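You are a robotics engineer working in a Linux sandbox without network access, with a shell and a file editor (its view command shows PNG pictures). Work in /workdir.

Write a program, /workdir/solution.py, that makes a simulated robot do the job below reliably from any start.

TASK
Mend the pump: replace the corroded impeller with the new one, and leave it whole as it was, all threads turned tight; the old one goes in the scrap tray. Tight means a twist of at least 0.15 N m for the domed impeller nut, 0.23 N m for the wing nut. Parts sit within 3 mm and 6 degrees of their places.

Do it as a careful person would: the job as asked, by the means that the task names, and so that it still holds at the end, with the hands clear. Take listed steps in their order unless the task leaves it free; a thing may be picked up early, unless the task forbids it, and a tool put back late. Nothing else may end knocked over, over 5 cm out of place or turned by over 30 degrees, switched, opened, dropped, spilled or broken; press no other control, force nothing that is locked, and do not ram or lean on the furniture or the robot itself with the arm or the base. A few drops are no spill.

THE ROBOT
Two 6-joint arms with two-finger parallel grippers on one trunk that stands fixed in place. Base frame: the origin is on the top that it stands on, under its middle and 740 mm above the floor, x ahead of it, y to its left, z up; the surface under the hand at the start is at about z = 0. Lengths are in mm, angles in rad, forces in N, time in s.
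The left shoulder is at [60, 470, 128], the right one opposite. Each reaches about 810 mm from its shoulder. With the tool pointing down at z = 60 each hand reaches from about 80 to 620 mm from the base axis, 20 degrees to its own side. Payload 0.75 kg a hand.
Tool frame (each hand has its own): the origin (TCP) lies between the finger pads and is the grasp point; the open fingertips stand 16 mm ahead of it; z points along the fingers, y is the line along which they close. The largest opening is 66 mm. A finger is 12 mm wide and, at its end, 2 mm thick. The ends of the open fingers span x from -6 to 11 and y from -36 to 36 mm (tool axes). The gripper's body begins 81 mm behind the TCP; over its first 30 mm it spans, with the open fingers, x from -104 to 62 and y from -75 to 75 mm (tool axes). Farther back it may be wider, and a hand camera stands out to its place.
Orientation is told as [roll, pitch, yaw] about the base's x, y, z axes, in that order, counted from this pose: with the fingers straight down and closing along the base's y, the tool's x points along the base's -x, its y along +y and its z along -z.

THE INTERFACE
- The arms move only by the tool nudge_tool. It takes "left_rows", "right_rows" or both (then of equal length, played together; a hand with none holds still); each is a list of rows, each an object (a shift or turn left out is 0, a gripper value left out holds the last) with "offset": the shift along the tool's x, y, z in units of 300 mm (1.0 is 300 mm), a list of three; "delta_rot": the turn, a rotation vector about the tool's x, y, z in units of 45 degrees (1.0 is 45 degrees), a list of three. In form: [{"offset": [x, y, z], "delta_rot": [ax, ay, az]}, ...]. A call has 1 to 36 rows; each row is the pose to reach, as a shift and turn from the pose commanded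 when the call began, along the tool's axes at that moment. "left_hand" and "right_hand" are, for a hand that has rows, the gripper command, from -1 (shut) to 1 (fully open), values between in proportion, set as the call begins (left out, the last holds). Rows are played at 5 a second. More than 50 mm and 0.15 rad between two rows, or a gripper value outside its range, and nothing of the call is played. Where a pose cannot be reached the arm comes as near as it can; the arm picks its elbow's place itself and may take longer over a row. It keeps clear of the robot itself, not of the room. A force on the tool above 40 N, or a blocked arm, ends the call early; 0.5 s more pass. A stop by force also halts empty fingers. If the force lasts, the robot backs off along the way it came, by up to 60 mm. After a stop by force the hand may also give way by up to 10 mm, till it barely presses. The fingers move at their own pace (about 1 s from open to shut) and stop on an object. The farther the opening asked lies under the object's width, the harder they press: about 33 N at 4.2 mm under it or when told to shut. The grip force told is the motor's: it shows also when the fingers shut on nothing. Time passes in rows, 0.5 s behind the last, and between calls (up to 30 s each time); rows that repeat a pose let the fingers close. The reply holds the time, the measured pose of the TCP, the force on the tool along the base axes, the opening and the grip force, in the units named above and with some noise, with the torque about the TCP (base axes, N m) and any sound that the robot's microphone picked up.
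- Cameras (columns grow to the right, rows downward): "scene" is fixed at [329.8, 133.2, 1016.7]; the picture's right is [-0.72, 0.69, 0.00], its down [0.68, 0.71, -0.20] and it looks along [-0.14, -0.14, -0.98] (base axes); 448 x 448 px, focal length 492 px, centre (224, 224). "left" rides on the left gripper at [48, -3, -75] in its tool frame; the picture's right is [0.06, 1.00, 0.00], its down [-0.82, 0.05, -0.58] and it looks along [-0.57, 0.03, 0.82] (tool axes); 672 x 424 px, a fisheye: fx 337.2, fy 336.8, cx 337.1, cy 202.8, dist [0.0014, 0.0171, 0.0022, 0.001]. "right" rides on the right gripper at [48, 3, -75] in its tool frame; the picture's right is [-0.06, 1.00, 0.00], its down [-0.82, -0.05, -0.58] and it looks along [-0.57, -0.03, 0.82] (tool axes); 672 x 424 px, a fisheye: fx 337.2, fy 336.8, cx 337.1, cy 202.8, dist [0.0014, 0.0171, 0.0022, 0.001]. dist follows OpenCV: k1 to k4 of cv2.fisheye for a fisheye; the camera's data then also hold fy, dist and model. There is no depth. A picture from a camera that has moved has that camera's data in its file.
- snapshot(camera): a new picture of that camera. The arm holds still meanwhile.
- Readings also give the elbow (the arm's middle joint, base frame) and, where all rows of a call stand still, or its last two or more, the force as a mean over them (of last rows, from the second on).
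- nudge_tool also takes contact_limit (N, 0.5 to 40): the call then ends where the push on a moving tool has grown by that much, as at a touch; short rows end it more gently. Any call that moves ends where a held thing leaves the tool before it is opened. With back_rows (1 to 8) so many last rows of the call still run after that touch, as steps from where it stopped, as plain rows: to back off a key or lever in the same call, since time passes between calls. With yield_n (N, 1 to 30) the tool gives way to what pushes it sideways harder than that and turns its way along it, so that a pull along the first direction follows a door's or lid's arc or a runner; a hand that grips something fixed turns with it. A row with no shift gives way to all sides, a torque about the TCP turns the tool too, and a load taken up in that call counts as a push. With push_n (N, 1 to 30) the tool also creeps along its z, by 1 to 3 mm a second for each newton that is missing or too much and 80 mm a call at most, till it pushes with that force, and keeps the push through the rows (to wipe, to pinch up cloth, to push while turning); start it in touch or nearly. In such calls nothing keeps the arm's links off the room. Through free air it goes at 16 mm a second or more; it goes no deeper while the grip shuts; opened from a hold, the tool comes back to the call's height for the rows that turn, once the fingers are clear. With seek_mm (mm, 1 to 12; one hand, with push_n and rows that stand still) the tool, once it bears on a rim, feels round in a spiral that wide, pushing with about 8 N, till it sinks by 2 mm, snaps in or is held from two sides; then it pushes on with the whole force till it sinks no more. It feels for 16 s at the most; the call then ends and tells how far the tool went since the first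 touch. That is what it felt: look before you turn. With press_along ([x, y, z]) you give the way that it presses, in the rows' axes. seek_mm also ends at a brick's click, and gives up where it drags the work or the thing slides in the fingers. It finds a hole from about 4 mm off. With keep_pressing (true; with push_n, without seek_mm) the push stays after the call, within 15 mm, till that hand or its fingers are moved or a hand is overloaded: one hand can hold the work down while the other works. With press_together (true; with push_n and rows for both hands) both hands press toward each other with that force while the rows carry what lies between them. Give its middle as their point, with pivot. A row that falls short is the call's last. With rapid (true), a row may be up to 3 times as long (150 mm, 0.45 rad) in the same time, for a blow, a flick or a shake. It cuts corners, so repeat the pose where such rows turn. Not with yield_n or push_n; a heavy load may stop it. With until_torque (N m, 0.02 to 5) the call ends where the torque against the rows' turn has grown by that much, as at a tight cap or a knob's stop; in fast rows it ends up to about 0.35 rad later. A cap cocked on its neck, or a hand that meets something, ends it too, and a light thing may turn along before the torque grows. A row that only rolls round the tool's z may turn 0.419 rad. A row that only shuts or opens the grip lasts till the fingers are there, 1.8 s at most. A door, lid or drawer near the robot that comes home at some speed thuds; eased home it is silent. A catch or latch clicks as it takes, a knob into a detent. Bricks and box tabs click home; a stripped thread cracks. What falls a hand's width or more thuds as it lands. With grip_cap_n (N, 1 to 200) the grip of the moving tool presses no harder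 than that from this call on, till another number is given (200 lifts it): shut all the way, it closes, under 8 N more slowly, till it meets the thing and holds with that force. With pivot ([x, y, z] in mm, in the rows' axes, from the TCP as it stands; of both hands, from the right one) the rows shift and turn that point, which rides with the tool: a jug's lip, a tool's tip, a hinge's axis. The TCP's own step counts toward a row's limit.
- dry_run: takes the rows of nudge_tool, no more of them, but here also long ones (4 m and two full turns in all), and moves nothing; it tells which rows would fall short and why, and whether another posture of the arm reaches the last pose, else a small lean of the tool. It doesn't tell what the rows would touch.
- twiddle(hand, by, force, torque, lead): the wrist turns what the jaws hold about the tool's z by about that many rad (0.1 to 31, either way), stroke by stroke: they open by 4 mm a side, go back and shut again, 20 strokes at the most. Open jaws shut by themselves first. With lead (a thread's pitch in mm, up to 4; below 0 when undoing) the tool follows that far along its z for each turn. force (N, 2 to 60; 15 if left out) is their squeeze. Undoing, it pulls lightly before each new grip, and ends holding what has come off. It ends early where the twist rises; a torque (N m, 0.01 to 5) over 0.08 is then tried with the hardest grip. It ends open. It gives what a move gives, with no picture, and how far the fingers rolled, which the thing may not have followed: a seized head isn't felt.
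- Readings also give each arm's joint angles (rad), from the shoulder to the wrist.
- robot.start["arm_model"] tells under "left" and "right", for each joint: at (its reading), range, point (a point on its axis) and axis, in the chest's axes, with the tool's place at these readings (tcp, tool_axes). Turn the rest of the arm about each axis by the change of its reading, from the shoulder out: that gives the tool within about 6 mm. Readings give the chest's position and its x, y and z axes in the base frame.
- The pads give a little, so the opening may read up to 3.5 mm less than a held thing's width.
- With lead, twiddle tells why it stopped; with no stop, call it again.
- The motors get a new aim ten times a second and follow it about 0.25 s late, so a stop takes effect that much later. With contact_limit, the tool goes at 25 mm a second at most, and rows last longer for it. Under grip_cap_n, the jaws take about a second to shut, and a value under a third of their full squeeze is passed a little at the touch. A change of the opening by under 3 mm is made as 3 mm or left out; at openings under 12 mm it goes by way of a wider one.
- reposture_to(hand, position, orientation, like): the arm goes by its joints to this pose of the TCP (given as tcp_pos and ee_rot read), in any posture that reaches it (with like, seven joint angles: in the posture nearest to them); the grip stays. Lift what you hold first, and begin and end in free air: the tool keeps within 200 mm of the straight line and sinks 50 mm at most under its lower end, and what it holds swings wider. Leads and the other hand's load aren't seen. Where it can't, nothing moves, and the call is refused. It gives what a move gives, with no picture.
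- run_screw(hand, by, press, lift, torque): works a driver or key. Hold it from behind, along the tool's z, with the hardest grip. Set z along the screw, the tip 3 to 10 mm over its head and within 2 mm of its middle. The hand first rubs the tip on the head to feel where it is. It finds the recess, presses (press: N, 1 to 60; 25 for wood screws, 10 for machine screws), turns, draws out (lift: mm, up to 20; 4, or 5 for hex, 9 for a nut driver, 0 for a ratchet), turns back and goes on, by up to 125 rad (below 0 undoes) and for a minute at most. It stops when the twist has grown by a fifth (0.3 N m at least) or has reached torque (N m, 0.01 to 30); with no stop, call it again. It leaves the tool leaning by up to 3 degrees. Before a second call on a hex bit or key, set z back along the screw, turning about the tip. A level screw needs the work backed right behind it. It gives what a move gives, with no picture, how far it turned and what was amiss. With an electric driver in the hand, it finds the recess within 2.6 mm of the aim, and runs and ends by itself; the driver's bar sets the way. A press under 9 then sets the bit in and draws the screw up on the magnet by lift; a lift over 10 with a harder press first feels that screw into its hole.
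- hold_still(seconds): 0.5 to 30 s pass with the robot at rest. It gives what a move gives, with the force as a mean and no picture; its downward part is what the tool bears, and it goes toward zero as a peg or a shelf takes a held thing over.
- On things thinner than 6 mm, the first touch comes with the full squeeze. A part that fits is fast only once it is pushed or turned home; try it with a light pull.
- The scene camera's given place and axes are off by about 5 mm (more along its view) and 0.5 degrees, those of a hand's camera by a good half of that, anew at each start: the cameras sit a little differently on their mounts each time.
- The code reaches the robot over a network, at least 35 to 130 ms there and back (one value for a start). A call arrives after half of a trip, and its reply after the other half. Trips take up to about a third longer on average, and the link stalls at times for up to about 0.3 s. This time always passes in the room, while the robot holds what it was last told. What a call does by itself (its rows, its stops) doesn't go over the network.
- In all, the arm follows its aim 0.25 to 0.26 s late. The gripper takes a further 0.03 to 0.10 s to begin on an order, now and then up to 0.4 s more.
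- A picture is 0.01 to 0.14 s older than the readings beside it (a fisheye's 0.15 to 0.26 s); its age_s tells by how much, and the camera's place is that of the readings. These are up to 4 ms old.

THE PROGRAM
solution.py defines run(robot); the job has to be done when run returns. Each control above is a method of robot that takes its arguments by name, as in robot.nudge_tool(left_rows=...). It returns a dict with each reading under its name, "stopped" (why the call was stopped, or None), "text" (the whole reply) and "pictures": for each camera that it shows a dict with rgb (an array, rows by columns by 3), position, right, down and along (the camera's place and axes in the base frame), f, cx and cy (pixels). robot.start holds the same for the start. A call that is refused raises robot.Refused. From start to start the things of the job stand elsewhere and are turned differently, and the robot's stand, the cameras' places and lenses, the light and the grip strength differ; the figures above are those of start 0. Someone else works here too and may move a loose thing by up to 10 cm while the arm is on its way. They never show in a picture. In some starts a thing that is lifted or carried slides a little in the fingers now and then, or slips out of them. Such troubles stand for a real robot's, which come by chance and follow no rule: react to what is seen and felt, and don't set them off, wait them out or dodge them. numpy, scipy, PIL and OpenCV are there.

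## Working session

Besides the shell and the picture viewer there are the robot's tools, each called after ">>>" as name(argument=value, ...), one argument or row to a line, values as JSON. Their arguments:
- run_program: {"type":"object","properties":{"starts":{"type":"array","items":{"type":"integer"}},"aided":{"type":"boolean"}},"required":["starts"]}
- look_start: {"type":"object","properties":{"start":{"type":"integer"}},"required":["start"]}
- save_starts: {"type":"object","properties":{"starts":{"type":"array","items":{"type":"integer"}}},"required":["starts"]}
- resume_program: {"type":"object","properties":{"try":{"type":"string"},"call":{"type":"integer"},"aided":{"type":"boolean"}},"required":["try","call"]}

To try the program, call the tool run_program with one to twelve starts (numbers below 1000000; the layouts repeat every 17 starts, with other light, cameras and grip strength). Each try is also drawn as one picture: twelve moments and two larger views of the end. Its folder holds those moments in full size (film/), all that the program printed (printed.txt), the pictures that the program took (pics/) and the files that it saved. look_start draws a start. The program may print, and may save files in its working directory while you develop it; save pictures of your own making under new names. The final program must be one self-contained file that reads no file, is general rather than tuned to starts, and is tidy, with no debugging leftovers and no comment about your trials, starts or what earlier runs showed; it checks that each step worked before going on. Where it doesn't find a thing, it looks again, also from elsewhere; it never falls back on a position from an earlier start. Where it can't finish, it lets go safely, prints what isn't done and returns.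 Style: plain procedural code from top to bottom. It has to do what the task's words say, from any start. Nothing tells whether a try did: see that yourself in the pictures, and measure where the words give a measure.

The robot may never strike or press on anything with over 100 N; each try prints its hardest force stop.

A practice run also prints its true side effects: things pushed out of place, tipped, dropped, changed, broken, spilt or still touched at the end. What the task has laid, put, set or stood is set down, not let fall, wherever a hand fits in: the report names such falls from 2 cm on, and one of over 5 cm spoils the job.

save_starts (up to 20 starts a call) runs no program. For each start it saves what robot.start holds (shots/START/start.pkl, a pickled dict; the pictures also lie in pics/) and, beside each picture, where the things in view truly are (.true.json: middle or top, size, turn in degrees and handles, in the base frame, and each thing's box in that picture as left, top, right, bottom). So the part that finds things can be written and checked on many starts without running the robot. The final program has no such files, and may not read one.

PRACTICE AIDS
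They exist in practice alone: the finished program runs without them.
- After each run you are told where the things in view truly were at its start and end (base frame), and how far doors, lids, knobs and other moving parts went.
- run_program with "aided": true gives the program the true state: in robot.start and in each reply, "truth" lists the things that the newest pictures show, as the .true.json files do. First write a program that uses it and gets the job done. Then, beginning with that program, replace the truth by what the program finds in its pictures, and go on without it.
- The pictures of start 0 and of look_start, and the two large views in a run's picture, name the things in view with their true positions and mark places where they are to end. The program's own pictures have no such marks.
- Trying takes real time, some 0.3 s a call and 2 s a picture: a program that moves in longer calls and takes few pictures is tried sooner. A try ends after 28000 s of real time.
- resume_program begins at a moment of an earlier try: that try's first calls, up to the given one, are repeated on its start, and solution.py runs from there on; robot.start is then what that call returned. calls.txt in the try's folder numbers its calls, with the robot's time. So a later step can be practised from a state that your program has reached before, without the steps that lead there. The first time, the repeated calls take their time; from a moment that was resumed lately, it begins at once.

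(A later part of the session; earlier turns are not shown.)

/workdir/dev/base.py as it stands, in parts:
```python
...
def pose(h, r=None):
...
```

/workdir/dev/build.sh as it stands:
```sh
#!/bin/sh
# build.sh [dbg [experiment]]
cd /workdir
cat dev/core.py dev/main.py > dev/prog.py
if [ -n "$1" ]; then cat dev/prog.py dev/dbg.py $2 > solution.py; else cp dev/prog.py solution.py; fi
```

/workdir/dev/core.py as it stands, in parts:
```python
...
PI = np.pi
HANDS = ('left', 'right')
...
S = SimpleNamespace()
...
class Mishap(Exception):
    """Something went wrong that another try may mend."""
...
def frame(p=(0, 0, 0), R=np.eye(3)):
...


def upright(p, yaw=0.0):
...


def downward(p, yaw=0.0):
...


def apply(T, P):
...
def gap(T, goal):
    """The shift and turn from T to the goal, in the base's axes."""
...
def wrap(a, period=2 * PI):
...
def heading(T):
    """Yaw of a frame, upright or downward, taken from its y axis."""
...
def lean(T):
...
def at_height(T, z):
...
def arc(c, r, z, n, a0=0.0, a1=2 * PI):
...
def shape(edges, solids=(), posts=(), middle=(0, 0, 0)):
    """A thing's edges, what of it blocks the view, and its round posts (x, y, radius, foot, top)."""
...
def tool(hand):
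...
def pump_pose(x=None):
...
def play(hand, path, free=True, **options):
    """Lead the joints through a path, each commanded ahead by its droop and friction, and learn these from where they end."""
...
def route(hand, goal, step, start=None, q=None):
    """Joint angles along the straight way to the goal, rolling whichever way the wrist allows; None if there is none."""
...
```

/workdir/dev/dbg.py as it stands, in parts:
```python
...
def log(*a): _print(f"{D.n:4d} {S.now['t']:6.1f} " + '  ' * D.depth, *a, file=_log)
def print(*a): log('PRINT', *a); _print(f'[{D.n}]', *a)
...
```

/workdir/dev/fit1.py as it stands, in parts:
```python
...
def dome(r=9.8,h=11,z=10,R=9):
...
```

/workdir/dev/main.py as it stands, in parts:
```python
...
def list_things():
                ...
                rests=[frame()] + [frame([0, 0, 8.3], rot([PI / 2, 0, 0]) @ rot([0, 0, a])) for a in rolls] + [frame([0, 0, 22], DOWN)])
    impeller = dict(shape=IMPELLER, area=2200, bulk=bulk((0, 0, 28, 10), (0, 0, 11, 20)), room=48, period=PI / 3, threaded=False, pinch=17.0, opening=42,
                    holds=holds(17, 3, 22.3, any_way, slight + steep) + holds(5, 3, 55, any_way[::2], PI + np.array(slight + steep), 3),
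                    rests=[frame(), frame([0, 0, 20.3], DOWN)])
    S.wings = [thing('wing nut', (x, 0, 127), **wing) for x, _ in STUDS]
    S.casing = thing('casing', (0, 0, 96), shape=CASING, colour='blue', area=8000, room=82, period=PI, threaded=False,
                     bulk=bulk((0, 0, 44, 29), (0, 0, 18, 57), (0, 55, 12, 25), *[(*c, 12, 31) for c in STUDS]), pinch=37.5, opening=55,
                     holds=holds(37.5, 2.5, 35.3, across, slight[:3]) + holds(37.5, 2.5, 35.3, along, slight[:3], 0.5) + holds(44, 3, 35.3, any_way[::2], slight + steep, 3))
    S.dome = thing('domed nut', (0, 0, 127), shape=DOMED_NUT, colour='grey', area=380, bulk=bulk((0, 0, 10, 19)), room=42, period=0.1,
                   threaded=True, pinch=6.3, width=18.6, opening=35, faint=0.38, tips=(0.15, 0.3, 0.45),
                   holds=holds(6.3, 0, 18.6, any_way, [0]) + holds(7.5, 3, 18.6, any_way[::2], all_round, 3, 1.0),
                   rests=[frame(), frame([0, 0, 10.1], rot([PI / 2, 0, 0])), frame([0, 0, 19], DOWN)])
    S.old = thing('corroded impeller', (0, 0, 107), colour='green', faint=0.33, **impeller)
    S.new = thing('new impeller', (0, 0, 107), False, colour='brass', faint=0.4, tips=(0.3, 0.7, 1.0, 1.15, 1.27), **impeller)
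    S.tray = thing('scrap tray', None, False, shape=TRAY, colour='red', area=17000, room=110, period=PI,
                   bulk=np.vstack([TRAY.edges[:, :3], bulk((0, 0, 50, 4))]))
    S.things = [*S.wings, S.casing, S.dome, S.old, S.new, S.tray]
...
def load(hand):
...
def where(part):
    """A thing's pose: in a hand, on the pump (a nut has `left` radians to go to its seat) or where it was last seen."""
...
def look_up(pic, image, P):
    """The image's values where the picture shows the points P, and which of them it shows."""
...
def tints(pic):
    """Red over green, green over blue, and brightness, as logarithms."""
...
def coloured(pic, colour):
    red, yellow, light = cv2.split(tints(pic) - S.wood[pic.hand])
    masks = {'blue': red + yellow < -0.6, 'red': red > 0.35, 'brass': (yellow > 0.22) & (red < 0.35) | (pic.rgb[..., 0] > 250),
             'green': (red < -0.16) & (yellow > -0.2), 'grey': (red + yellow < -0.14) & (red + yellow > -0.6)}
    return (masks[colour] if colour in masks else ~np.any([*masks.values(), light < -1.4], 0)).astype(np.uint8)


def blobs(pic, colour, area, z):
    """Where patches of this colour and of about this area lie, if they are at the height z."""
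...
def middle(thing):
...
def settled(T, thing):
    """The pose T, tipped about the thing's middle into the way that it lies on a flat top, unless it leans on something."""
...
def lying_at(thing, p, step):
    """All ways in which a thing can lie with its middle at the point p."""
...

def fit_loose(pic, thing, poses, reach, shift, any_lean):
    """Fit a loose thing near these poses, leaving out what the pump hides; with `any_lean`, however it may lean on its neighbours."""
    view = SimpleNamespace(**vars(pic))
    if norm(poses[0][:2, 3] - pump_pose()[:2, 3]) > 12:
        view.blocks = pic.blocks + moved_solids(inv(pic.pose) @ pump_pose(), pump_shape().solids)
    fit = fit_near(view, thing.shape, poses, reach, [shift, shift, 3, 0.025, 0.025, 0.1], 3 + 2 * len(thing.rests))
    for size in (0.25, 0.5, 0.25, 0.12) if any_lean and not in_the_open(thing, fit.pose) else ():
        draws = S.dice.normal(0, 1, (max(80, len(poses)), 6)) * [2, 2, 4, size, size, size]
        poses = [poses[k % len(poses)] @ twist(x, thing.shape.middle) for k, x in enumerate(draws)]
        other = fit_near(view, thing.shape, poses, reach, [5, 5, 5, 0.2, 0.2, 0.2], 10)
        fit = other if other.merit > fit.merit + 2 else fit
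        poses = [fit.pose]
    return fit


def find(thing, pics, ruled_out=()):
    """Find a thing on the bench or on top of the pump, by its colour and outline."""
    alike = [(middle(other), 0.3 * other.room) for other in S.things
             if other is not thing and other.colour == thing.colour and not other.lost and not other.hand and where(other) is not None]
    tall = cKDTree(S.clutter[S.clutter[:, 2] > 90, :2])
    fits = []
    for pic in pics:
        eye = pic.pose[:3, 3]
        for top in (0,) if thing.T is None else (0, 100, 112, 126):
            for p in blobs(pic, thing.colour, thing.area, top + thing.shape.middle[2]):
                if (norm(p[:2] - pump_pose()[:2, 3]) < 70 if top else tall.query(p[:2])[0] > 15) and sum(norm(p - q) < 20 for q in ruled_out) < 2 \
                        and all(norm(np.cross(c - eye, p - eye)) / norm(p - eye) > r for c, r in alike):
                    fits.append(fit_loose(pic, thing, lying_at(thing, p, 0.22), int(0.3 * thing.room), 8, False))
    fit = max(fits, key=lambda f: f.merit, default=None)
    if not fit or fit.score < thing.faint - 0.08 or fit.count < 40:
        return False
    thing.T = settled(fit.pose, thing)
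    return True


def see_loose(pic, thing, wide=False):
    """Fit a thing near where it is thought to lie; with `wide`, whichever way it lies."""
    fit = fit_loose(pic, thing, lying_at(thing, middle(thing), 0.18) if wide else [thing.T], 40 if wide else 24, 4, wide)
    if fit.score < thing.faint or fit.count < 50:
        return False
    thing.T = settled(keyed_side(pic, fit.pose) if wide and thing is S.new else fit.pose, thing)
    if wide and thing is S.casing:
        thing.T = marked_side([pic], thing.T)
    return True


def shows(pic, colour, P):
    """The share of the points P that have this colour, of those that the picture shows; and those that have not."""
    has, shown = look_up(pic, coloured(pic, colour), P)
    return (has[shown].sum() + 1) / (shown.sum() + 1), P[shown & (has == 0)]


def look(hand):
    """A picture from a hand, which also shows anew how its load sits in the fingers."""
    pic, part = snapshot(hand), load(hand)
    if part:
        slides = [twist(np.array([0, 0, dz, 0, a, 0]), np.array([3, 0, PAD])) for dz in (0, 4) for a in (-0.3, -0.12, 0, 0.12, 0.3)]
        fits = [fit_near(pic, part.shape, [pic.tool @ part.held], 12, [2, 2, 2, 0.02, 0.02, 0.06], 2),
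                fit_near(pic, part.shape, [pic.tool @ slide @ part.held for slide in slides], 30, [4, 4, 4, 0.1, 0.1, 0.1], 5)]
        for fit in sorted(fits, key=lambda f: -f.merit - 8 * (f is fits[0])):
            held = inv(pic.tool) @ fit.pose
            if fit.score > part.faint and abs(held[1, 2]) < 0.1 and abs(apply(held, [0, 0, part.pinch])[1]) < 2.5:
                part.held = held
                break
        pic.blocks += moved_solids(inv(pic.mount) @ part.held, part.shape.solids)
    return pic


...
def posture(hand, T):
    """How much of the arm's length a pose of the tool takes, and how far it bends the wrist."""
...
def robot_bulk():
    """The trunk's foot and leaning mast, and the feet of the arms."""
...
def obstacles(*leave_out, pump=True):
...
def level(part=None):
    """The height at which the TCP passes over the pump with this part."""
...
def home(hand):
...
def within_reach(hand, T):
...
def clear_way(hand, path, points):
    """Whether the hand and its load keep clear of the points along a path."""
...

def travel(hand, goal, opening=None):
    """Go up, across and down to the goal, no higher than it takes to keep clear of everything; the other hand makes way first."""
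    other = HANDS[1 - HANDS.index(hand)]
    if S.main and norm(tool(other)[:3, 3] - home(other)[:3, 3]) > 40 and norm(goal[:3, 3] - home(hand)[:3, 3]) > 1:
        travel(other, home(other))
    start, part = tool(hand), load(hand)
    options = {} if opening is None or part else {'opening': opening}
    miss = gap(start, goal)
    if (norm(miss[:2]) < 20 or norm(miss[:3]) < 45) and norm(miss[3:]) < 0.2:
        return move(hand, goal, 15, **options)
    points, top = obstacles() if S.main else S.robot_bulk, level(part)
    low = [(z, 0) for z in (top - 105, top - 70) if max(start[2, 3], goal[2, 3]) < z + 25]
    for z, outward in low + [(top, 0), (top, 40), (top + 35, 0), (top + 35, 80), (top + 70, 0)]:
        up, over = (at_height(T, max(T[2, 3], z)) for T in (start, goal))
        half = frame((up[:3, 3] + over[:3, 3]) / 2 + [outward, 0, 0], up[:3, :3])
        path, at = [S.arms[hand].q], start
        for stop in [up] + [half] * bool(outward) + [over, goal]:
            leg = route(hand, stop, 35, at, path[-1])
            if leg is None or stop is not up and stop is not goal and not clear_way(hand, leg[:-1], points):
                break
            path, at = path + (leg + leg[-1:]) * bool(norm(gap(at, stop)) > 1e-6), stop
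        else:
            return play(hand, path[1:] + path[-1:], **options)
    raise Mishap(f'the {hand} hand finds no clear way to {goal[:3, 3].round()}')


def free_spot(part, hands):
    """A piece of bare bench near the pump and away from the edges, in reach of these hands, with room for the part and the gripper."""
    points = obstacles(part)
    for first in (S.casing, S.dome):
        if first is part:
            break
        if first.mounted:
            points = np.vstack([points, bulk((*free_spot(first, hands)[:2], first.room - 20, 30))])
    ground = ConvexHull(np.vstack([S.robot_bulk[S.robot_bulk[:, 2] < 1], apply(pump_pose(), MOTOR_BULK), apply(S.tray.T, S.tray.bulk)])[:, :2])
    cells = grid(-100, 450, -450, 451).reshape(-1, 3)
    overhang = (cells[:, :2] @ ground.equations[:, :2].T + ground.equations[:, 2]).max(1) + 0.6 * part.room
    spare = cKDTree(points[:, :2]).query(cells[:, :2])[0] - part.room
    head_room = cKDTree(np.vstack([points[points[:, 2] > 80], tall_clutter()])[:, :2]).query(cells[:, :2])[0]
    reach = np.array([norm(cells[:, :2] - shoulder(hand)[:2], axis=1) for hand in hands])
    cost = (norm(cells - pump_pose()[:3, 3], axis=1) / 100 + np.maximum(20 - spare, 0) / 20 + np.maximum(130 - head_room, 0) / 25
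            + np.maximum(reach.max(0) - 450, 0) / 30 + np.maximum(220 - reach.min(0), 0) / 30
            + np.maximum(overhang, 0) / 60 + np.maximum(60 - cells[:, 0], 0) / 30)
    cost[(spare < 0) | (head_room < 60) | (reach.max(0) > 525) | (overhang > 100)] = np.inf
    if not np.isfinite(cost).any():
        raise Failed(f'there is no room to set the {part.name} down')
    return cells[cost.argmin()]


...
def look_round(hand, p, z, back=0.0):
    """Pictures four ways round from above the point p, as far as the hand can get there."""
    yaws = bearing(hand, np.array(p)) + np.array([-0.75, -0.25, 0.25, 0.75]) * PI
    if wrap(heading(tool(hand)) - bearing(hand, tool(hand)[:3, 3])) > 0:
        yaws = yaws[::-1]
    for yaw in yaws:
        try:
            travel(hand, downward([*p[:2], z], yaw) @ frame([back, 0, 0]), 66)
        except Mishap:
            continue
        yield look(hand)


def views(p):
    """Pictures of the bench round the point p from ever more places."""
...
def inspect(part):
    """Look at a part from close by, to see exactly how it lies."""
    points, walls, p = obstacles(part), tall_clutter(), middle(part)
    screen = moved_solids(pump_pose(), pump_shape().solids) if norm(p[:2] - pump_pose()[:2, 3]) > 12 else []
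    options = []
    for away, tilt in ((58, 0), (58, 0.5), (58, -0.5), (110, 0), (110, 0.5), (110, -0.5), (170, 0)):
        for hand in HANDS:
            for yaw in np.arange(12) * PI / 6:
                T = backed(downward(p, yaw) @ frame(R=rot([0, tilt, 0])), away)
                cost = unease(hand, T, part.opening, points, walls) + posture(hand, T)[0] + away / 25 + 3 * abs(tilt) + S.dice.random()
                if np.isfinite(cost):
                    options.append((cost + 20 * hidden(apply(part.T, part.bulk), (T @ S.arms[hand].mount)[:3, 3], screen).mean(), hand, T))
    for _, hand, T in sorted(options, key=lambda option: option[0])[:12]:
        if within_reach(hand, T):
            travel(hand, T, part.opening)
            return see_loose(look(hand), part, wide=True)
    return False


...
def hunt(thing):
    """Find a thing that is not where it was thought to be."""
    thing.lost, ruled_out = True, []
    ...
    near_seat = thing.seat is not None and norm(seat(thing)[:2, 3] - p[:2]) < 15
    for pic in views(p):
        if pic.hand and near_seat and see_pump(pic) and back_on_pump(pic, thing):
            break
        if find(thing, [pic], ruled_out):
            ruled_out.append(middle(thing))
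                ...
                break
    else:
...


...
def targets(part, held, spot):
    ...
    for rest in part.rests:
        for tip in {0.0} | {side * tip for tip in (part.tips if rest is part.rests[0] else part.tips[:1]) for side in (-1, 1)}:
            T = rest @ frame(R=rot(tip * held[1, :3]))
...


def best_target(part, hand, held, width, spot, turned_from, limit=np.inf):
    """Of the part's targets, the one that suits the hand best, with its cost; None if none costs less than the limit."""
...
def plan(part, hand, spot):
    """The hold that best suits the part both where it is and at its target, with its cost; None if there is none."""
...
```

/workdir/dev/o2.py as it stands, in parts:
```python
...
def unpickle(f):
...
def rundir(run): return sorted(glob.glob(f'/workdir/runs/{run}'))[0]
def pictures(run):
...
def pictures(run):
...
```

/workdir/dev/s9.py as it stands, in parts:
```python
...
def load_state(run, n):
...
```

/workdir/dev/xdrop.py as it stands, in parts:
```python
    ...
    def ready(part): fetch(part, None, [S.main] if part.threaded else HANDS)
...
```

```bash
cd /workdir/dev; cat > s11.py <<'E'
from s9 import *
load_state('029_start0', 360)
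print([(t.name, middle(t)) for t in S.things if not t.hand])
def tilt(T): return np.degrees(np.arctan2(-T[2, 0], -T[2, 2]))
for t in (*S.wings, S.dome, S.casing, S.new): t.lost = True; t.hand = None
for part, rests in ((S.dome, S.dome.rests), (S.wings[0], [S.wings[0].rests[k] for k in (0, 4, 6)]), (S.new, S.new.rests)):
  for p in ([200, -230, 0], [270, -100, 0]):
    for rest in rests:
        for yaw in (0, 1.0, 2.1, 3.1, 4.2, 5.3) if abs(rest[2, 2]) < 0.5 else (0,):
            part.T = upright(p, yaw) @ rest; t0 = time.time(); spot = np.array([200, -230, 0.])
            hold, cost = plan(part, 'right', spot)
            if hold is None: print(part.name, rest[2, :3], yaw, 'NONE', time.time() - t0); continue
            T, more = best_target(part, 'right', inv(hold.T), hold.width, spot, heading(part.T @ hold.T))
            print(f'{part.name} {rest[2, :3]} yaw {yaw} cost {cost:.1f} w {hold.width} pick tilt {tilt(part.T @ hold.T):.0f} side {np.degrees((part.T @ hold.T)[2, 1]):.0f} place tilt {tilt(T @ hold.T):.0f} lean {np.degrees(lean(T)):.0f} {time.time() - t0:.1f}s')
E
python s11.py
```

```text
[('wing nut', array([ 230.67, -230.97,   10.07])), ('wing nut', array([ 239.1 , -329.62,    9.67])), ('casing', array([  61.4 , -250.43,   40.65])), ('domed nut', array([ 171.79, -270.85,   10.87])), ('corroded impeller', array([78.22,  8.36,  9.68])), ('new impeller', array([ 270.96, -111.87,   10.96])), ('scrap tray', array([192.49, 167.16,  12.12]))]
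domed nut [0. 0. 1.] yaw 0 cost 0.8 w 18.6 pick tilt -0 side 0 place tilt -0 lean 0 0.8s
domed nut [0. 1. 0.] yaw 0 cost 8.5 w 18.6 pick tilt 47 side 0 place tilt -34 lean 9 2.6s
domed nut [0. 1. 0.] yaw 1.0 cost 8.7 w 18.6 pick tilt 47 side 0 place tilt -34 lean 9 1.9s
domed nut [0. 1. 0.] yaw 2.1 cost 8.9 w 18.6 pick tilt 47 side 0 place tilt -34 lean 9 2.0s
domed nut [0. 1. 0.] yaw 3.1 cost 20.9 w 18.6 pick tilt 21 side 0 place tilt -43 lean 26 2.0s
domed nut [0. 1. 0.] yaw 4.2 cost 12.4 w 18.6 pick tilt -21 side -0 place tilt 43 lean 26 1.9s
domed nut [0. 1. 0.] yaw 5.3 cost 8.6 w 18.6 pick tilt 47 side 0 place tilt -34 lean 9 3.7s
domed nut [ 0.  0. -1.] yaw 0 cost 57.0 w 18.6 pick tilt -8 side 0 place tilt -8 lean 180 1.7s
domed nut [0. 0. 1.] yaw 0 cost 1.0 w 18.6 pick tilt -0 side 0 place tilt -0 lean 0 0.5s
domed nut [0. 1. 0.] yaw 0 cost 9.0 w 18.6 pick tilt 47 side 0 place tilt -34 lean 9 3.0s
domed nut [0. 1. 0.] yaw 1.0 cost 8.7 w 18.6 pick tilt 47 side 0 place tilt -34 lean 9 2.6s
domed nut [0. 1. 0.] yaw 2.1 cost 10.4 w 18.6 pick tilt -30 side -0 place tilt 43 lean 17 1.7s
domed nut [0. 1. 0.] yaw 3.1 cost 11.8 w 18.6 pick tilt -30 side -0 place tilt 43 lean 17 3.2s
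domed nut [0. 1. 0.] yaw 4.2 cost 30.9 w 18.6 pick tilt -5 side 0 place tilt -5 lean 90 1.6s
domed nut [0. 1. 0.] yaw 5.3 cost 31.1 w 18.6 pick tilt -13 side 0 place tilt -13 lean 90 1.1s
domed nut [ 0.  0. -1.] yaw 0 cost 38.3 w 18.6 pick tilt -34 side 0 place tilt 48 lean 99 2.2s
wing nut [0. 0. 1.] yaw 0 cost 1.0 w 15.7 pick tilt -0 side 0 place tilt -0 lean 0 0.5s
wing nut [-0.37  0.93  0.  ] yaw 0 cost 10.6 w 33 pick tilt 47 side 0 place tilt -34 lean 9 3.9s
wing nut [-0.37  0.93  0.  ] yaw 1.0 cost 10.8 w 33 pick tilt 47 side 0 place tilt -34 lean 9 2.1s
wing nut [-0.37  0.93  0.  ] yaw 2.1 cost 10.8 w 33 pick tilt -30 side -0 place tilt 52 lean 9 1.4s
wing nut [-0.37  0.93  0.  ] yaw 3.1 cost 32.9 w 33 pick tilt 4 side 0 place tilt 4 lean 90 1.7s
wing nut [-0.37  0.93  0.  ] yaw 4.2 cost 13.7 w 33 pick tilt -13 side -0 place tilt 52 lean 26 2.6s
wing nut [-0.37  0.93  0.  ] yaw 5.3 cost 10.6 w 33 pick tilt 47 side 0 place tilt -34 lean 9 5.4s
wing nut [ 0.  0. -1.] yaw 0 cost 57.1 w 15.7 pick tilt -8 side 0 place tilt -8 lean 180 0.8s
wing nut [0. 0. 1.] yaw 0 cost 1.7 w 15.7 pick tilt -0 side 0 place tilt -0 lean 0 0.4s
wing nut [-0.37  0.93  0.  ] yaw 0 cost 11.0 w 33 pick tilt 47 side 0 place tilt -34 lean 9 3.0s
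wing nut [-0.37  0.93  0.  ] yaw 1.0 cost 10.8 w 33 pick tilt 47 side 0 place tilt -34 lean 9 2.6s
wing nut [-0.37  0.93  0.  ] yaw 2.1 cost 12.2 w 33 pick tilt -30 side -0 place tilt 52 lean 9 1.3s
wing nut [-0.37  0.93  0.  ] yaw 3.1 cost 14.1 w 33 pick tilt -30 side -0 place tilt 52 lean 9 2.4s
wing nut [-0.37  0.93  0.  ] yaw 4.2 cost 33.1 w 33 pick tilt -13 side 0 place tilt -13 lean 90 1.8s
wing nut [-0.37  0.93  0.  ] yaw 5.3 cost 34.0 w 33 pick tilt -13 side 0 place tilt -13 lean 90 1.6s
wing nut [ 0.  0. -1.] yaw 0 cost 57.1 w 15.7 pick tilt -8 side 0 place tilt -8 lean 180 0.6s
new impeller [0. 0. 1.] yaw 0 cost 0.8 w 22.3 pick tilt -0 side 0 place tilt -0 lean 0 1.0s
new impeller [ 0.  0. -1.] yaw 0 cost 26.8 w 55 pick tilt -44 side 0 place tilt 64 lean 73 2.1s
new impeller [0. 0. 1.] yaw 0 cost 1.0 w 22.3 pick tilt -0 side 0 place tilt -0 lean 0 1.3s
new impeller [ 0.  0. -1.] yaw 0 cost 27.1 w 55 pick tilt -44 side 0 place tilt 64 lean 73 2.2s
```

```bash
cd /workdir/dev; sed -i 's/else part.tips\[:1\])/else part.tips[:2])/' main.py; ./build.sh; cat > s12.py <<'E'
from s9 import *
import re
def truths(run):
    out = []
    for l in open(rundir(run) + '/log.txt'):
        m = re.match(r'\s*(\d+).*TRUTH (.*) \((.*)\)', l)
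        if m: out.append((int(m[1]), m[2], np.array(eval(m[3])[:3])))
    return out
def contrast(pic, thing, T):
    c = apply(T, thing.shape.middle); E = apply(T, thing.shape.edges[::3, :3]) - c
    r = norm(E, axis=1).max(); d = (c - pic.pose[:3, 3]) / norm(c - pic.pose[:3, 3]); u = np.cross(d, [1, 0, 0]); u /= norm(u)
    ring = c + 1.25 * r * np.array([u * np.cos(a) + np.cross(d, u) * np.sin(a) for a in np.arange(24) * PI / 12])
    v, s = look_up(pic, tints(pic)[..., 2] - S.wood[pic.hand][2], c + 0.6 * E)
    return shows(pic, thing.colour, c + 0.7 * E)[0], shows(pic, thing.colour, ring)[0], np.median(v[s]) if s.any() else 0, v[s].max(initial=-9)
for run, n0 in [a.split(':') for a in sys.argv[2:]]:
    pics = pictures(run); load_state(run, int(n0)); tr = truths(run)
    key, thing, word = {'dome': ('DOMED_NUT', S.dome, 'domed'), 'wing': ('WING_NUT', S.wings[0], 'wing'), 'old': ('IMPELLER', S.old, 'corroded'), 'new': ('IMPELLER', S.new, 'new')}[sys.argv[1]]
    for n, name, T, M, score in unpickle(rundir(run) + '/fits.pkl'):
        if name != key or n not in pics or pics[n].hand not in S.wood: continue
        p = ready(pics[n]) if not hasattr(pics[n], 'rgb') else pics[n]; W = p.pose @ T; c = apply(W, thing.shape.middle)
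        known = [t for k, nm, t in tr if word in nm and k <= n + 8][-8:]
        d = min([norm(t - c) for t in known], default=-1)
        if c[2] < 30 and (d < 300 or sys.argv[1] in ('dome', 'wing')): print(run, n, f'score {score:.2f} n {len(M)} range {norm(c - p.pose[:3, 3]):.0f} err {d:.0f} lean {np.degrees(lean(W)):.0f}', np.array(contrast(p, thing, W)), c.round())
E
python s12.py dome 029_start0:360 026_start6:300 026_start0:290
```

```text
029_start0 355 score 0.57 n 117 range 137 err 3 lean 0 [ 0.96  0.04 -0.1   0.46] [ 172. -271.   10.]
029_start0 357 score 0.63 n 112 range 107 err 3 lean 0 [ 0.96  0.05 -0.33  0.34] [ 172. -271.   10.]
029_start0 362 score 0.50 n 74 range 93 err 4 lean 0 [ 0.57  0.08 -1.08 -0.32] [ 171. -270.   10.]
029_start0 362 score 0.52 n 74 range 93 err 4 lean 1 [ 0.57  0.08 -1.08 -0.33] [ 171. -270.   10.]
029_start0 367 score 0.57 n 117 range 446 err 325 lean 90 [ 0.71  0.2  -0.66 -0.48] [440. -16.   7.]
029_start0 367 score 0.56 n 106 range 293 err 9 lean 90 [0.9  0.04 0.3  0.56] [ 170. -213.   13.]
029_start0 367 score 0.48 n 109 range 463 err 325 lean 90 [ 0.69  0.17 -1.08 -1.  ] [-112. -425.   10.]
029_start0 369 score 0.11 n 50 range 137 err 319 lean 90 [ 0.06  0.29 -0.37 -0.31] [425.  -7.  22.]
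029_start0 371 score 0.43 n 42 range 286 err 80 lean 90 [ 0.04  0.21 -0.19 -0.15] [  99. -246.    9.]
029_start0 371 score 0.52 n 126 range 300 err 3 lean 90 [0.98 0.04 0.5  0.65] [ 175. -209.   11.]
029_start0 373 score 0.41 n 118 range 138 err 4 lean 90 [1.   0.04 0.3  0.6 ] [ 175. -208.   11.]
029_start0 375 score 0.43 n 123 range 143 err 3 lean 90 [0.78 0.04 0.02 0.37] [ 175. -207.    9.]
029_start0 377 score 0.38 n 122 range 113 err 3 lean 90 [ 0.76  0.04 -0.05  0.23] [ 176. -207.    8.]
029_start0 381 score 0.70 n 48 range 289 err 85 lean 90 [ 1.    0.09 -0.11 -0.04] [ 187. -125.   10.]
029_start0 381 score 0.57 n 115 range 442 err 346 lean 90 [ 0.96  0.16 -0.65 -0.45] [455.  -2.   9.]
029_start0 381 score 0.38 n 90 range 318 err 126 lean 91 [ 0.06  0.08 -0.66 -0.25] [  51. -251.   14.]
029_start0 381 score 0.54 n 104 range 297 err 9 lean 89 [0.82 0.04 0.28 0.54] [ 171. -214.   10.]
029_start0 384 score 0.32 n 31 range 141 err 365 lean 90 [ 0.11  0.06 -0.14 -0.13] [470.  10.  23.]
029_start0 387 score 0.52 n 34 range 370 err 194 lean 90 [ 1.   0.2  0.  -9. ] [ 149. -464.   16.]
029_start0 387 score 0.54 n 117 range 297 err 4 lean 90 [1.   0.04 0.56 0.72] [ 175. -209.   13.]
029_start0 389 score 0.45 n 97 range 134 err 4 lean 90 [0.86 0.04 0.06 0.46] [ 176. -207.   12.]
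029_start0 391 score 0.38 n 124 range 148 err 3 lean 90 [0.8  0.04 0.05 0.36] [ 176. -207.    9.]
029_start0 393 score 0.38 n 121 range 112 err 4 lean 90 [ 0.73  0.04 -0.09  0.21] [ 176. -206.    8.]
029_start0 396 score 0.48 n 89 range 96 err 2 lean 90 [ 0.69  0.07 -0.49  0.05] [ 177. -207.    9.]
029_start0 396 score 0.50 n 89 range 95 err 2 lean 88 [ 0.71  0.07 -0.47  0.05] [ 177. -208.   10.]
029_start0 401 score 0.50 n 91 range 94 err 2 lean 90 [ 0.69  0.07 -0.61  0.1 ] [ 177. -273.   24.]
029_start0 401 score 0.53 n 90 range 94 err 3 lean 88 [ 0.69  0.07 -0.58  0.1 ] [ 177. -273.   24.]
029_start0 408 score 0.50 n 122 range 124 err 2 lean 90 [ 0.78  0.04 -0.    0.29] [ 182. -272.    9.]
029_start0 410 score 0.50 n 104 range 138 err 2 lean 88 [0.9  0.04 0.27 0.7 ] [ 182. -272.   10.]
029_start0 412 score 0.49 n 114 range 108 err 3 lean 90 [1.   0.04 0.07 0.54] [ 181. -272.   11.]
029_start0 419 score 0.41 n 88 range 97 err 2 lean 90 [ 0.92  0.07 -0.95 -0.33] [ 181. -272.   10.]
029_start0 419 score 0.47 n 85 range 98 err 2 lean 89 [ 0.9   0.07 -0.95 -0.33] [ 181. -272.    9.]
029_start0 424 score 0.39 n 86 range 97 err 3 lean 90 [ 0.98  0.08 -0.86 -0.18] [ 174. -273.   24.]
029_start0 424 score 0.42 n 85 range 100 err 4 lean 82 [ 0.85  0.08 -0.81 -0.05] [ 177. -272.   22.]
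029_start0 431 score 0.45 n 110 range 125 err 4 lean 90 [0.98 0.04 0.18 0.63] [ 175. -271.   11.]
029_start0 433 score 0.40 n 104 range 144 err 3 lean 89 [1.   0.04 0.14 0.57] [ 176. -270.   10.]
029_start0 435 score 0.38 n 114 range 107 err 4 lean 90 [ 0.98  0.04 -0.09  0.43] [ 175. -270.   11.]
029_start0 439 score 0.37 n 88 range 311 err 117 lean 90 [ 0.02  0.08 -0.16 -0.06] [  61. -279.   13.]
029_start0 439 score 0.40 n 104 range 302 err 8 lean 89 [0.98 0.04 0.43 0.57] [ 174. -276.    6.]
029_start0 439 score 0.45 n 110 range 448 err 321 lean 90 [ 0.92  0.16 -0.96 -0.88] [-108. -423.   13.]
029_start0 441 score 0.44 n 102 range 181 err 347 lean 90 [ 0.82  0.6  -0.79 -0.75] [-126. -444.   18.]
029_start0 441 score 0.50 n 93 range 180 err 300 lean 86 [ 0.94  0.57 -1.04 -0.73] [ -84. -422.   16.]
029_start0 441 score 0.59 n 93 range 173 err 300 lean 86 [ 0.84  0.57 -1.04 -0.71] [ -85. -421.   23.]
029_start0 441 score 0.61 n 92 range 171 err 300 lean 86 [ 0.78  0.57 -1.04 -0.71] [ -85. -421.   26.]
029_start0 441 score 0.52 n 104 range 173 err 329 lean 79 [ 1.    0.72 -0.77 -0.72] [-105. -443.   25.]
029_start0 443 score 0.18 n 93 range 165 err 302 lean 90 [ 0.02  0.4  -0.38 -0.23] [ -93. -410.   25.]
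029_start0 447 score 0.56 n 120 range 502 err 8 lean 90 [ 0.37  0.04 -0.2   0.21] [ 179. -265.    6.]
029_start0 449 score 0.37 n 125 range 168 err 7 lean 89 [0.88 0.04 0.1  0.41] [ 178. -268.    4.]
029_start0 451 score 0.29 n 124 range 399 err 111 lean 90 [ 0.04  0.12 -0.94 -0.73] [  68. -282.   -3.]
029_start0 451 score 0.51 n 121 range 462 err 9 lean 90 [ 0.37  0.04 -0.08  0.32] [ 178. -264.    5.]
029_start0 451 score 0.66 n 42 range 540 err 147 lean 180 [ 0.89  0.07 -0.31 -0.05] [ 177. -125.    7.]
029_start0 451 score 0.32 n 80 range 702 err 296 lean 90 [ 0.57  0.11 -0.74 -0.43] [321.  -8.   5.]
029_start0 453 score 0.38 n 113 range 160 err 5 lean 90 [0.98 0.05 0.28 0.65] [ 178. -270.    6.]
029_start0 458 score 0.64 n 56 range 290 err 295 lean 90 [0.64 0.46 0.56 0.65] [-107. -352.   10.]
029_start0 458 score 0.42 n 112 range 360 err 91 lean 90 [0.02 0.04 0.14 0.16] [  87. -268.   16.]
029_start0 461 score 0.62 n 33 range 160 err 292 lean 180 [ 0.29  0.76 -1.36 -1.36] [-106. -344.   13.]
029_start0 463 score 0.63 n 68 range 359 err 145 lean 90 [ 1.    0.08 -0.02  0.03] [ 187. -128.   10.]
029_start0 463 score 0.43 n 107 range 393 err 124 lean 90 [ 0.22  0.04 -0.84 -0.45] [  54. -271.   12.]
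026_start6 292 score 0.59 n 74 range 101 err 8 lean 0 [ 0.69  0.08 -0.27  0.43] [200. 270.  24.]
026_start6 292 score 0.58 n 74 range 101 err 8 lean 0 [ 0.69  0.08 -0.27  0.43] [200. 270.  24.]
026_start6 299 score 0.72 n 117 range 130 err 8 lean 0 [0.92 0.04 0.22 0.82] [199. 270.  11.]
026_start6 352 score 0.72 n 117 range 153 err 7 lean 0 [ 0.9   0.04 -0.17  0.36] [199. 273.  11.]
026_start6 354 score 0.67 n 112 range 114 err 7 lean 0 [ 0.9   0.04 -0.35  0.15] [199. 273.  11.]
026_start6 361 score 0.67 n 75 range 101 err 8 lean 0 [ 0.71  0.07 -0.78 -0.12] [199. 271.  10.]
026_start6 361 score 0.68 n 74 range 101 err 7 lean 1 [ 0.71  0.07 -0.76 -0.15] [199. 271.  10.]
026_start0 264 score 0.59 n 75 range 93 err 4 lean 0 [ 0.84  0.08 -0.73  0.2 ] [ 171. -271.   23.]
026_start0 264 score 0.59 n 75 range 93 err 4 lean 0 [ 0.84  0.08 -0.73  0.2 ] [ 171. -271.   24.]
026_start0 271 score 0.64 n 117 range 122 err 4 lean 0 [ 0.96  0.04 -0.33  0.36] [ 172. -271.   11.]
```

```bash
cd /workdir/dev; python s12.py wing 029_start0:360 026_start0:290 026_start6:300 | cut -c1-120 | awk 'NR%2==0' | head -50; python s12.py old 026_start0:290 028_start0:300| cut -c1-120 | head -24;  python s12.py new 026_start6:290 028_start0:300| cut -c1-120 | awk '$10<15' | head -14
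```

```text
029_start0 296 score 0.46 n 203 range 105 err 6 lean 1 [ 0.91  0.05 -0.97  0.44] [ 250. -218.    6.]
029_start0 303 score 0.53 n 169 range 89 err 2 lean 1 [ 0.94  0.08 -0.93  0.32] [ 252. -219.   10.]
029_start0 311 score 0.65 n 188 range 137 err 4 lean 0 [ 0.9   0.04 -0.66  0.1 ] [ 204. -166.    9.]
029_start0 315 score 0.61 n 189 range 105 err 3 lean 0 [ 0.92  0.05 -1.    0.16] [ 204. -165.   10.]
029_start0 319 score 0.62 n 171 range 91 err 47 lean 2 [ 0.92  0.07 -1.27  0.38] [ 204. -165.   11.]
029_start0 324 score 0.60 n 153 range 91 err 4 lean 0 [ 0.91  0.07 -0.79  0.44] [ 231. -231.   23.]
029_start0 333 score 0.59 n 194 range 136 err 4 lean 0 [ 0.94  0.04 -0.77 -0.03] [ 232. -229.    9.]
029_start0 341 score 0.55 n 162 range 92 err 3 lean 1 [ 0.9   0.08 -1.11 -0.27] [ 232. -228.   10.]
029_start0 346 score 0.57 n 161 range 92 err 4 lean 0 [ 0.87  0.07 -0.9  -0.31] [ 231. -229.   22.]
029_start0 353 score 0.67 n 198 range 122 err 3 lean 1 [ 0.93  0.04 -0.65  0.44] [ 231. -231.   10.]
029_start0 474 score 0.04 n 141 range 111 err 7 lean 0 [ 0.01  0.06 -0.33 -0.11] [ 243. -325.   14.]
029_start0 480 score 0.66 n 198 range 162 err 4 lean 0 [ 0.99  0.04 -0.5   0.55] [ 167. -369.   10.]
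029_start0 484 score 0.65 n 193 range 144 err 4 lean 0 [ 0.82  0.04 -0.35  0.43] [ 167. -369.    8.]
029_start0 496 score 0.74 n 195 range 196 err 3 lean 1 [ 0.92  0.04 -0.25  0.62] [ 167. -368.   10.]
029_start0 500 score 0.65 n 173 range 164 err 4 lean 1 [ 0.79  0.04 -0.32  0.61] [ 167. -369.    9.]
026_start0 97 score 0.52 n 160 range 93 err 4 lean 0 [ 0.92  0.07 -0.95  0.23] [ 250. -219.   23.]
026_start0 163 score 0.51 n 150 range 91 err 3 lean 0 [ 0.9   0.07 -0.98  0.06] [ 240. -329.   24.]
026_start0 170 score 0.56 n 191 range 122 err 3 lean 0 [ 0.91  0.04 -0.85  0.38] [ 239. -330.   10.]
026_start6 94 score 0.57 n 159 range 99 err 9 lean 1 [ 0.9   0.07 -1.03  0.11] [240. 200.  25.]
026_start6 165 score 0.60 n 152 range 99 err 6 lean 0 [ 0.85  0.07 -0.83  0.53] [ 44. 130.  25.]
026_start6 172 score 0.71 n 191 range 127 err 6 lean 1 [ 0.91  0.04 -0.78  0.76] [ 41. 130.  10.]
026_start6 631 score 0.63 n 190 range 116 err 8 lean 1 [ 0.93  0.05 -0.76  0.52] [240. 204.  11.]
026_start6 634 score 0.57 n 151 range 98 err 36 lean 1 [ 0.97  0.07 -1.19  0.18] [239. 203.  11.]
026_start6 712 score 0.68 n 186 range 114 err 7 lean 0 [ 0.94  0.05 -1.05  0.56] [ 43. 133.  10.]
026_start6 719 score 0.64 n 143 range 99 err 37 lean 1 [ 0.9   0.07 -1.02  0.54] [ 42. 132.  10.]
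026_start0 3 score 0.72 n 292 range 1036 err 172 lean 0 [0.01 0.04 0.73 0.86] [ 270. -107.   11.]
026_start0 16 score 0.55 n 299 range 438 err 165 lean 1 [0.01 0.04 0.07 0.32] [267. -98.  15.]
026_start0 18 score 0.59 n 298 range 428 err 167 lean 2 [0.01 0.05 0.24 0.51] [269. -97.  15.]
026_start0 23 score 0.56 n 305 range 145 err 174 lean 0 [ 0.01  0.04 -0.16  0.37] [ 271. -112.   11.]
026_start0 288 score 0.37 n 247 range 291 err 10 lean 0 [ 0.91  0.06 -1.02 -0.58] [77. 11.  9.]
026_start0 288 score 0.28 n 305 range 302 err 63 lean 0 [ 0.54  0.28 -1.46 -0.27] [132. -24.   6.]
026_start0 291 score 0.35 n 301 range 154 err 9 lean 0 [ 0.92  0.19 -1.77 -0.89] [78.  8. 10.]
028_start0 293 score 0.70 n 29 range 302 err 96 lean 180 [ 0.01  0.09 -0.72  0.8 ] [121. -76.  10.]
028_start0 293 score 0.43 n 318 range 296 err 8 lean 0 [ 0.95  0.04 -0.57 -0.29] [80.  7. 11.]
028_start0 295 score 0.42 n 309 range 194 err 7 lean 0 [ 0.91  0.16 -1.3  -0.43] [79.  7. 11.]
028_start0 295 score 0.56 n 340 range 185 err 4 lean 17 [ 0.9   0.16 -1.39 -0.27] [77.  9. 20.]
028_start0 295 score 0.56 n 340 range 185 err 5 lean 17 [ 0.89  0.16 -1.4  -0.22] [77.  9. 21.]
028_start0 295 score 0.56 n 340 range 184 err 5 lean 17 [ 0.89  0.16 -1.39 -0.27] [77. 10. 21.]
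028_start0 295 score 0.54 n 342 range 185 err 5 lean 16 [ 0.9   0.16 -1.38 -0.22] [77.  9. 20.]
028_start0 298 score 0.51 n 328 range 156 err 3 lean 17 [ 0.91  0.22 -1.04 -0.46] [78. 11. 19.]
028_start0 300 score 0.46 n 313 range 119 err 5 lean 17 [ 0.9   0.25 -1.44 -0.8 ] [76. 10. 18.]
028_start0 303 score 0.48 n 218 range 104 err 5 lean 18 [ 0.95  0.26 -1.6  -1.  ] [76. 10. 18.]
028_start0 303 score 0.50 n 218 range 104 err 5 lean 19 [ 0.94  0.26 -1.66 -1.  ] [77. 10. 18.]
028_start0 309 score 0.52 n 218 range 104 err 6 lean 0 [ 0.96  0.06 -1.18 -0.58] [193. 166.  27.]
028_start0 309 score 0.52 n 219 range 104 err 6 lean 0 [ 0.95  0.06 -1.19 -0.58] [193. 166.  27.]
028_start0 316 score 0.59 n 318 range 133 err 5 lean 0 [ 0.9   0.05 -0.95 -0.3 ] [193. 168.  16.]
028_start0 319 score 0.54 n 339 range 151 err 224 lean 1 [ 0.01  0.04 -0.67 -0.15] [ 270. -110.   11.]
028_start0 321 score 0.51 n 328 range 117 err 224 lean 1 [ 0.01  0.05 -0.81  0.01] [ 270. -110.   11.]
028_start0 328 score 0.49 n 237 range 100 err 225 lean 0 [ 0.01  0.06 -1.   -0.05] [ 271. -111.   11.]
026_start6 3 score 0.77 n 291 range 1047 err 7 lean 0 [1.   0.04 0.41 0.62] [167. -46.  11.]
026_start6 23 score 0.57 n 302 range 145 err 5 lean 1 [ 0.9   0.04 -0.8   0.57] [171. -45.  12.]
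026_start6 321 score 0.67 n 288 range 155 err 5 lean 1 [0.83 0.05 0.61 0.97] [179. -49.  12.]
026_start6 323 score 0.62 n 281 range 117 err 5 lean 1 [0.81 0.05 0.52 0.96] [179. -49.  11.]
026_start6 326 score 0.69 n 209 range 100 err 5 lean 0 [0.74 0.06 0.03 0.98] [179. -48.  11.]
026_start6 326 score 0.64 n 208 range 100 err 5 lean 0 [0.76 0.06 0.09 0.98] [178. -48.  11.]
028_start0 319 score 0.54 n 339 range 151 err 4 lean 1 [ 0.9   0.04 -0.67 -0.15] [ 270. -110.   11.]
028_start0 321 score 0.51 n 328 range 117 err 3 lean 1 [ 0.88  0.05 -0.81  0.01] [ 270. -110.   11.]
028_start0 328 score 0.49 n 237 range 100 err 2 lean 0 [ 0.77  0.06 -1.   -0.05] [ 271. -111.   11.]
028_start0 328 score 0.50 n 237 range 100 err 2 lean 0 [ 0.77  0.06 -1.   -0.05] [ 271. -111.   11.]
```

```bash
cd /workdir/dev; python - <<'E'
def sub(s, a, b):
    assert s.count(a) == 1, (s.count(a), a)
    return s.replace(a, b)
m = open('main.py').read()
m = sub(m, """    return (masks[colour] if colour""", """    masks['steel'] = masks['grey'] & (light > -0.55)
    return (masks[colour] if colour""")
m = sub(m, "colour='grey'", "colour='steel'")
m = sub(m, m[m.index('def shows('):m.index('def look(')], '')
m = sub(m, "def fit_loose(", '''def shows(pic, colour, P):
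    """The share of the points P that have this colour, of those that the picture shows; and those that have not."""
    has, shown = look_up(pic, coloured(pic, colour), P)
    return (has[shown].sum() + 1) / (shown.sum() + 1), P[shown & (has == 0)]


def contrast(pic, thing, T):
    """How much more of the thing's colour the picture has inside its outline at T than in a ring round it."""
    centre = apply(T, thing.shape.middle)
    spokes = apply(T, thing.shape.edges[::3, :3]) - centre
    ring = arc(O, 1.25 * norm(spokes, axis=1).max(), 0, 30)[:, :3] @ np.linalg.svd([centre - pic.pose[:3, 3]])[2][::-1]
    return shows(pic, thing.colour, centre + 0.7 * spokes)[0] - shows(pic, thing.colour, centre + ring)[0]


def fit_loose(''')
m = sub(m, """        poses = [fit.pose]
    return fit
""", """        poses = [fit.pose]
    fit.score += min(0.3 * (contrast(view, thing, fit.pose) - 0.6), 0.08)
    fit.merit = (fit.score - 0.25) * fit.count
    return fit
""")
m = sub(m, m[m.index('def find(thing'):m.index('def see_loose(')], '''def find(thing, pics, ruled_out=(), near=None, within=np.inf):
    """Find a thing on the bench or on top of the pump by its colour and outline, so far at most from the point `near`."""
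    alike = [(middle(other), 0.3 * other.room) for other in S.things
             if other is not thing and other.colour == thing.colour and not other.lost and not other.hand and where(other) is not None]
    barred = cKDTree(np.vstack([S.clutter[S.clutter[:, 2] > 90], S.robot_bulk[S.robot_bulk[:, 2] < 40]])[:, :2])
    best, most = None, -np.inf
    for pic in pics:
        eye = pic.pose[:3, 3]
        for top in (0,) if thing.T is None else (0, 100, 112, 126):
            for p in blobs(pic, thing.colour, thing.area, top + thing.shape.middle[2]):
                away = 0 if near is None else norm(p[:2] - near[:2])
                possible = norm(p[:2] - pump_pose()[:2, 3]) < 70 if top else barred.query(p[:2])[0] > 9
                if possible and away < within and sum(norm(p - q) < 20 for q in ruled_out) < 2 \\
                        and all(norm(np.cross(c - eye, p - eye)) / norm(p - eye) > r for c, r in alike):
                    fit = fit_loose(pic, thing, lying_at(thing, p, 0.22), int(0.3 * thing.room), 8, False)
                    if fit.score > thing.faint - 0.08 and fit.count > 40 and fit.merit - 0.05 * away > most:
                        best, most = fit, fit.merit - 0.05 * away
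    if best:
        thing.T = settled(best.pose, thing)
    return best is not None


''')
m = sub(m, m[m.index('def travel('):m.index('def free_spot(')], '''def way_to(hand, goal):
    """A path up, across and down to the goal, no higher than it takes to keep clear of everything; None if there is none."""
    start = tool(hand)
    miss = gap(start, goal)
    if (norm(miss[:2]) < 20 or norm(miss[:3]) < 45) and norm(miss[3:]) < 0.2:
        path = route(hand, goal, 15)
        return path and path + path[-1:] * (len(path) > 1)
    points, top = obstacles() if S.main else S.robot_bulk, level(load(hand))
    low = [(z, 0) for z in (top - 105, top - 70) if max(start[2, 3], goal[2, 3]) < z + 25]
    for z, outward in low + [(top, 0), (top, 40), (top + 35, 0), (top + 35, 80), (top + 70, 0)]:
        up, over = (at_height(T, max(T[2, 3], z)) for T in (start, goal))
        half = frame((up[:3, 3] + over[:3, 3]) / 2 + [outward, 0, 0], up[:3, :3])
        path, at = [S.arms[hand].q], start
        for stop in [up] + [half] * bool(outward) + [over, goal]:
            leg = route(hand, stop, 35, at, path[-1])
            if leg is None or stop is not up and stop is not goal and not clear_way(hand, leg[:-1], points):
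                break
            path, at = path + (leg + leg[-1:]) * bool(norm(gap(at, stop)) > 1e-6), stop
        else:
            return path[1:]
    return None


def travel(hand, goal, opening=None):
    """Go to the goal by a clear way; the other hand makes way first."""
    other = HANDS[1 - HANDS.index(hand)]
    if S.main and norm(tool(other)[:3, 3] - home(other)[:3, 3]) > 40 and norm(goal[:3, 3] - home(hand)[:3, 3]) > 1:
        travel(other, home(other))
    path = way_to(hand, goal)
    if not path:
        raise Mishap(f'the {hand} hand finds no clear way to {goal[:3, 3].round()}')
    play(hand, path + path[-1:], opening=None if load(hand) else opening)


''')
m = sub(m, """        try:
            travel(hand, downward([*p[:2], z], yaw) @ frame([back, 0, 0]), 66)
        except Mishap:
            continue
        yield look(hand)
""", """        T = downward([*p[:2], z], yaw) @ frame([back, 0, 0])
        if way_to(hand, T):
            travel(hand, T, 66)
            yield look(hand)
""")
m = sub(m, "posture(hand, T)[0] + away / 25 + 3 * abs(tilt) + S.dice.random()", "posture(hand, T)[0] + away / 25 + S.dice.random()\n                cost += abs(tilt) + 0.3 * abs(wrap(yaw - heading(tool(hand))))")
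m = sub(m, "        if within_reach(hand, T):\n            travel(hand, T, part.opening)", "        if within_reach(hand, T) and way_to(hand, T):\n            travel(hand, T, part.opening)")
m = sub(m, """    for pic in views(p):
        if pic.hand""", """    for count, pic in enumerate(views(p)):
        if pic.hand""")
m = sub(m, "        if find(thing, [pic], ruled_out):", "        if find(thing, [pic], ruled_out, p, 200 if count < 4 else np.inf):")
open('main.py', 'w').write(m)
E
./build.sh; cat s6.py; time python s6.py 0 6 16 2>&1 | tail -30
```

```text
from o2 import *
ims = []
for k in map(int, sys.argv[1:]):
    pics, truth = old_survey(k); list_things(); S.robot_bulk = robot_bulk(); t0 = time.time()
    pics = pics[-1:] + pics[:-1]; learn_wood(pics); ok = find_pump(pics[1:])
    S.main = min(HANDS, key=lambda hand: norm(shoulder(hand) - pump_pose()[:3, 3]))
    t = truth['domed impeller nut']; msg = f"{k} pump {ok} {(S.x[28:30] - t['centre'][:2]).round()} {np.degrees(wrap(S.x[30] - np.radians(t['yaw']))):.1f}"
    for th in (S.tray, S.new):
        th.lost = not find(th, pics); t = truth[th.name]
        msg += f" | {th.name} " + ('LOST' if th.lost else f"{(th.T[:3, 3] - [*t['centre'][:2], 0]).round()} {np.degrees(wrap(heading(th.T) - np.radians(t['yaw']), th.period)):.0f}")
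    map_bench(pics); msg += f' {time.time() - t0:.1f}s'; t0 = time.time()
    S.new.T = upright([*S.new.T[:2, 3]] + [0], np.radians(truth['new impeller']['yaw']))
    marks = []
    for part in (*S.wings, S.casing, S.dome):
        p = free_spot(part, [S.main]); msg += f' {p[:2].astype(int)}'
        if part is S.casing: w = plan(part, turned_any_way(p), [S.main]); msg += f' casing {w and round(np.degrees(heading(w[1].T)))}'
        part.T, part.mounted = upright(p), False; marks.append((p, part.room))
    for part, T in ((S.old, turned_any_way(apply(S.tray.T, [0, 0, 4]))), (S.new, [seat(S.new)])):
        w = plan(part, T, HANDS); msg += f" {part.name[:3]} {w and (w[0], float(round(lean(w[1].T @ frame(R=DOWN)), 2)))}"
        if part is S.old: part.mounted, part.T = False, T[0]
    print(msg, f'{time.time() - t0:.1f}s', flush=True); ims.append(draw_map(marks, f'{k} {S.main}'))
    pickle.dump({k: v for k, v in vars(S).items()}, open(f'/tmp/parked{k}.pkl', 'wb'))
sheet(ims, 3 if len(ims) < 10 else 5, f'/tmp/m{sys.argv[1]}.png')
for T in (downward([200, 200, 20]), downward([200, 200, 200], 1) @ frame(R=rot([0, .5, 0]))):
    print(posture('left', T), route('left', T, 60, home('left'), solve_arm('left', home('left'), S.arms['left'].at))[-1])
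Traceback (most recent call last):
  File "/workdir/dev/s6.py", line 16, in <module>
    if part is S.casing: w = plan(part, turned_any_way(p), [S.main]); msg += f' casing {w and round(np.degrees(heading(w[1].T)))}'
                                        ^^^^^^^^^^^^^^
NameError: name 'turned_any_way' is not defined
real	0m15.949s
user	0m16.090s
sys	0m0.248s
```

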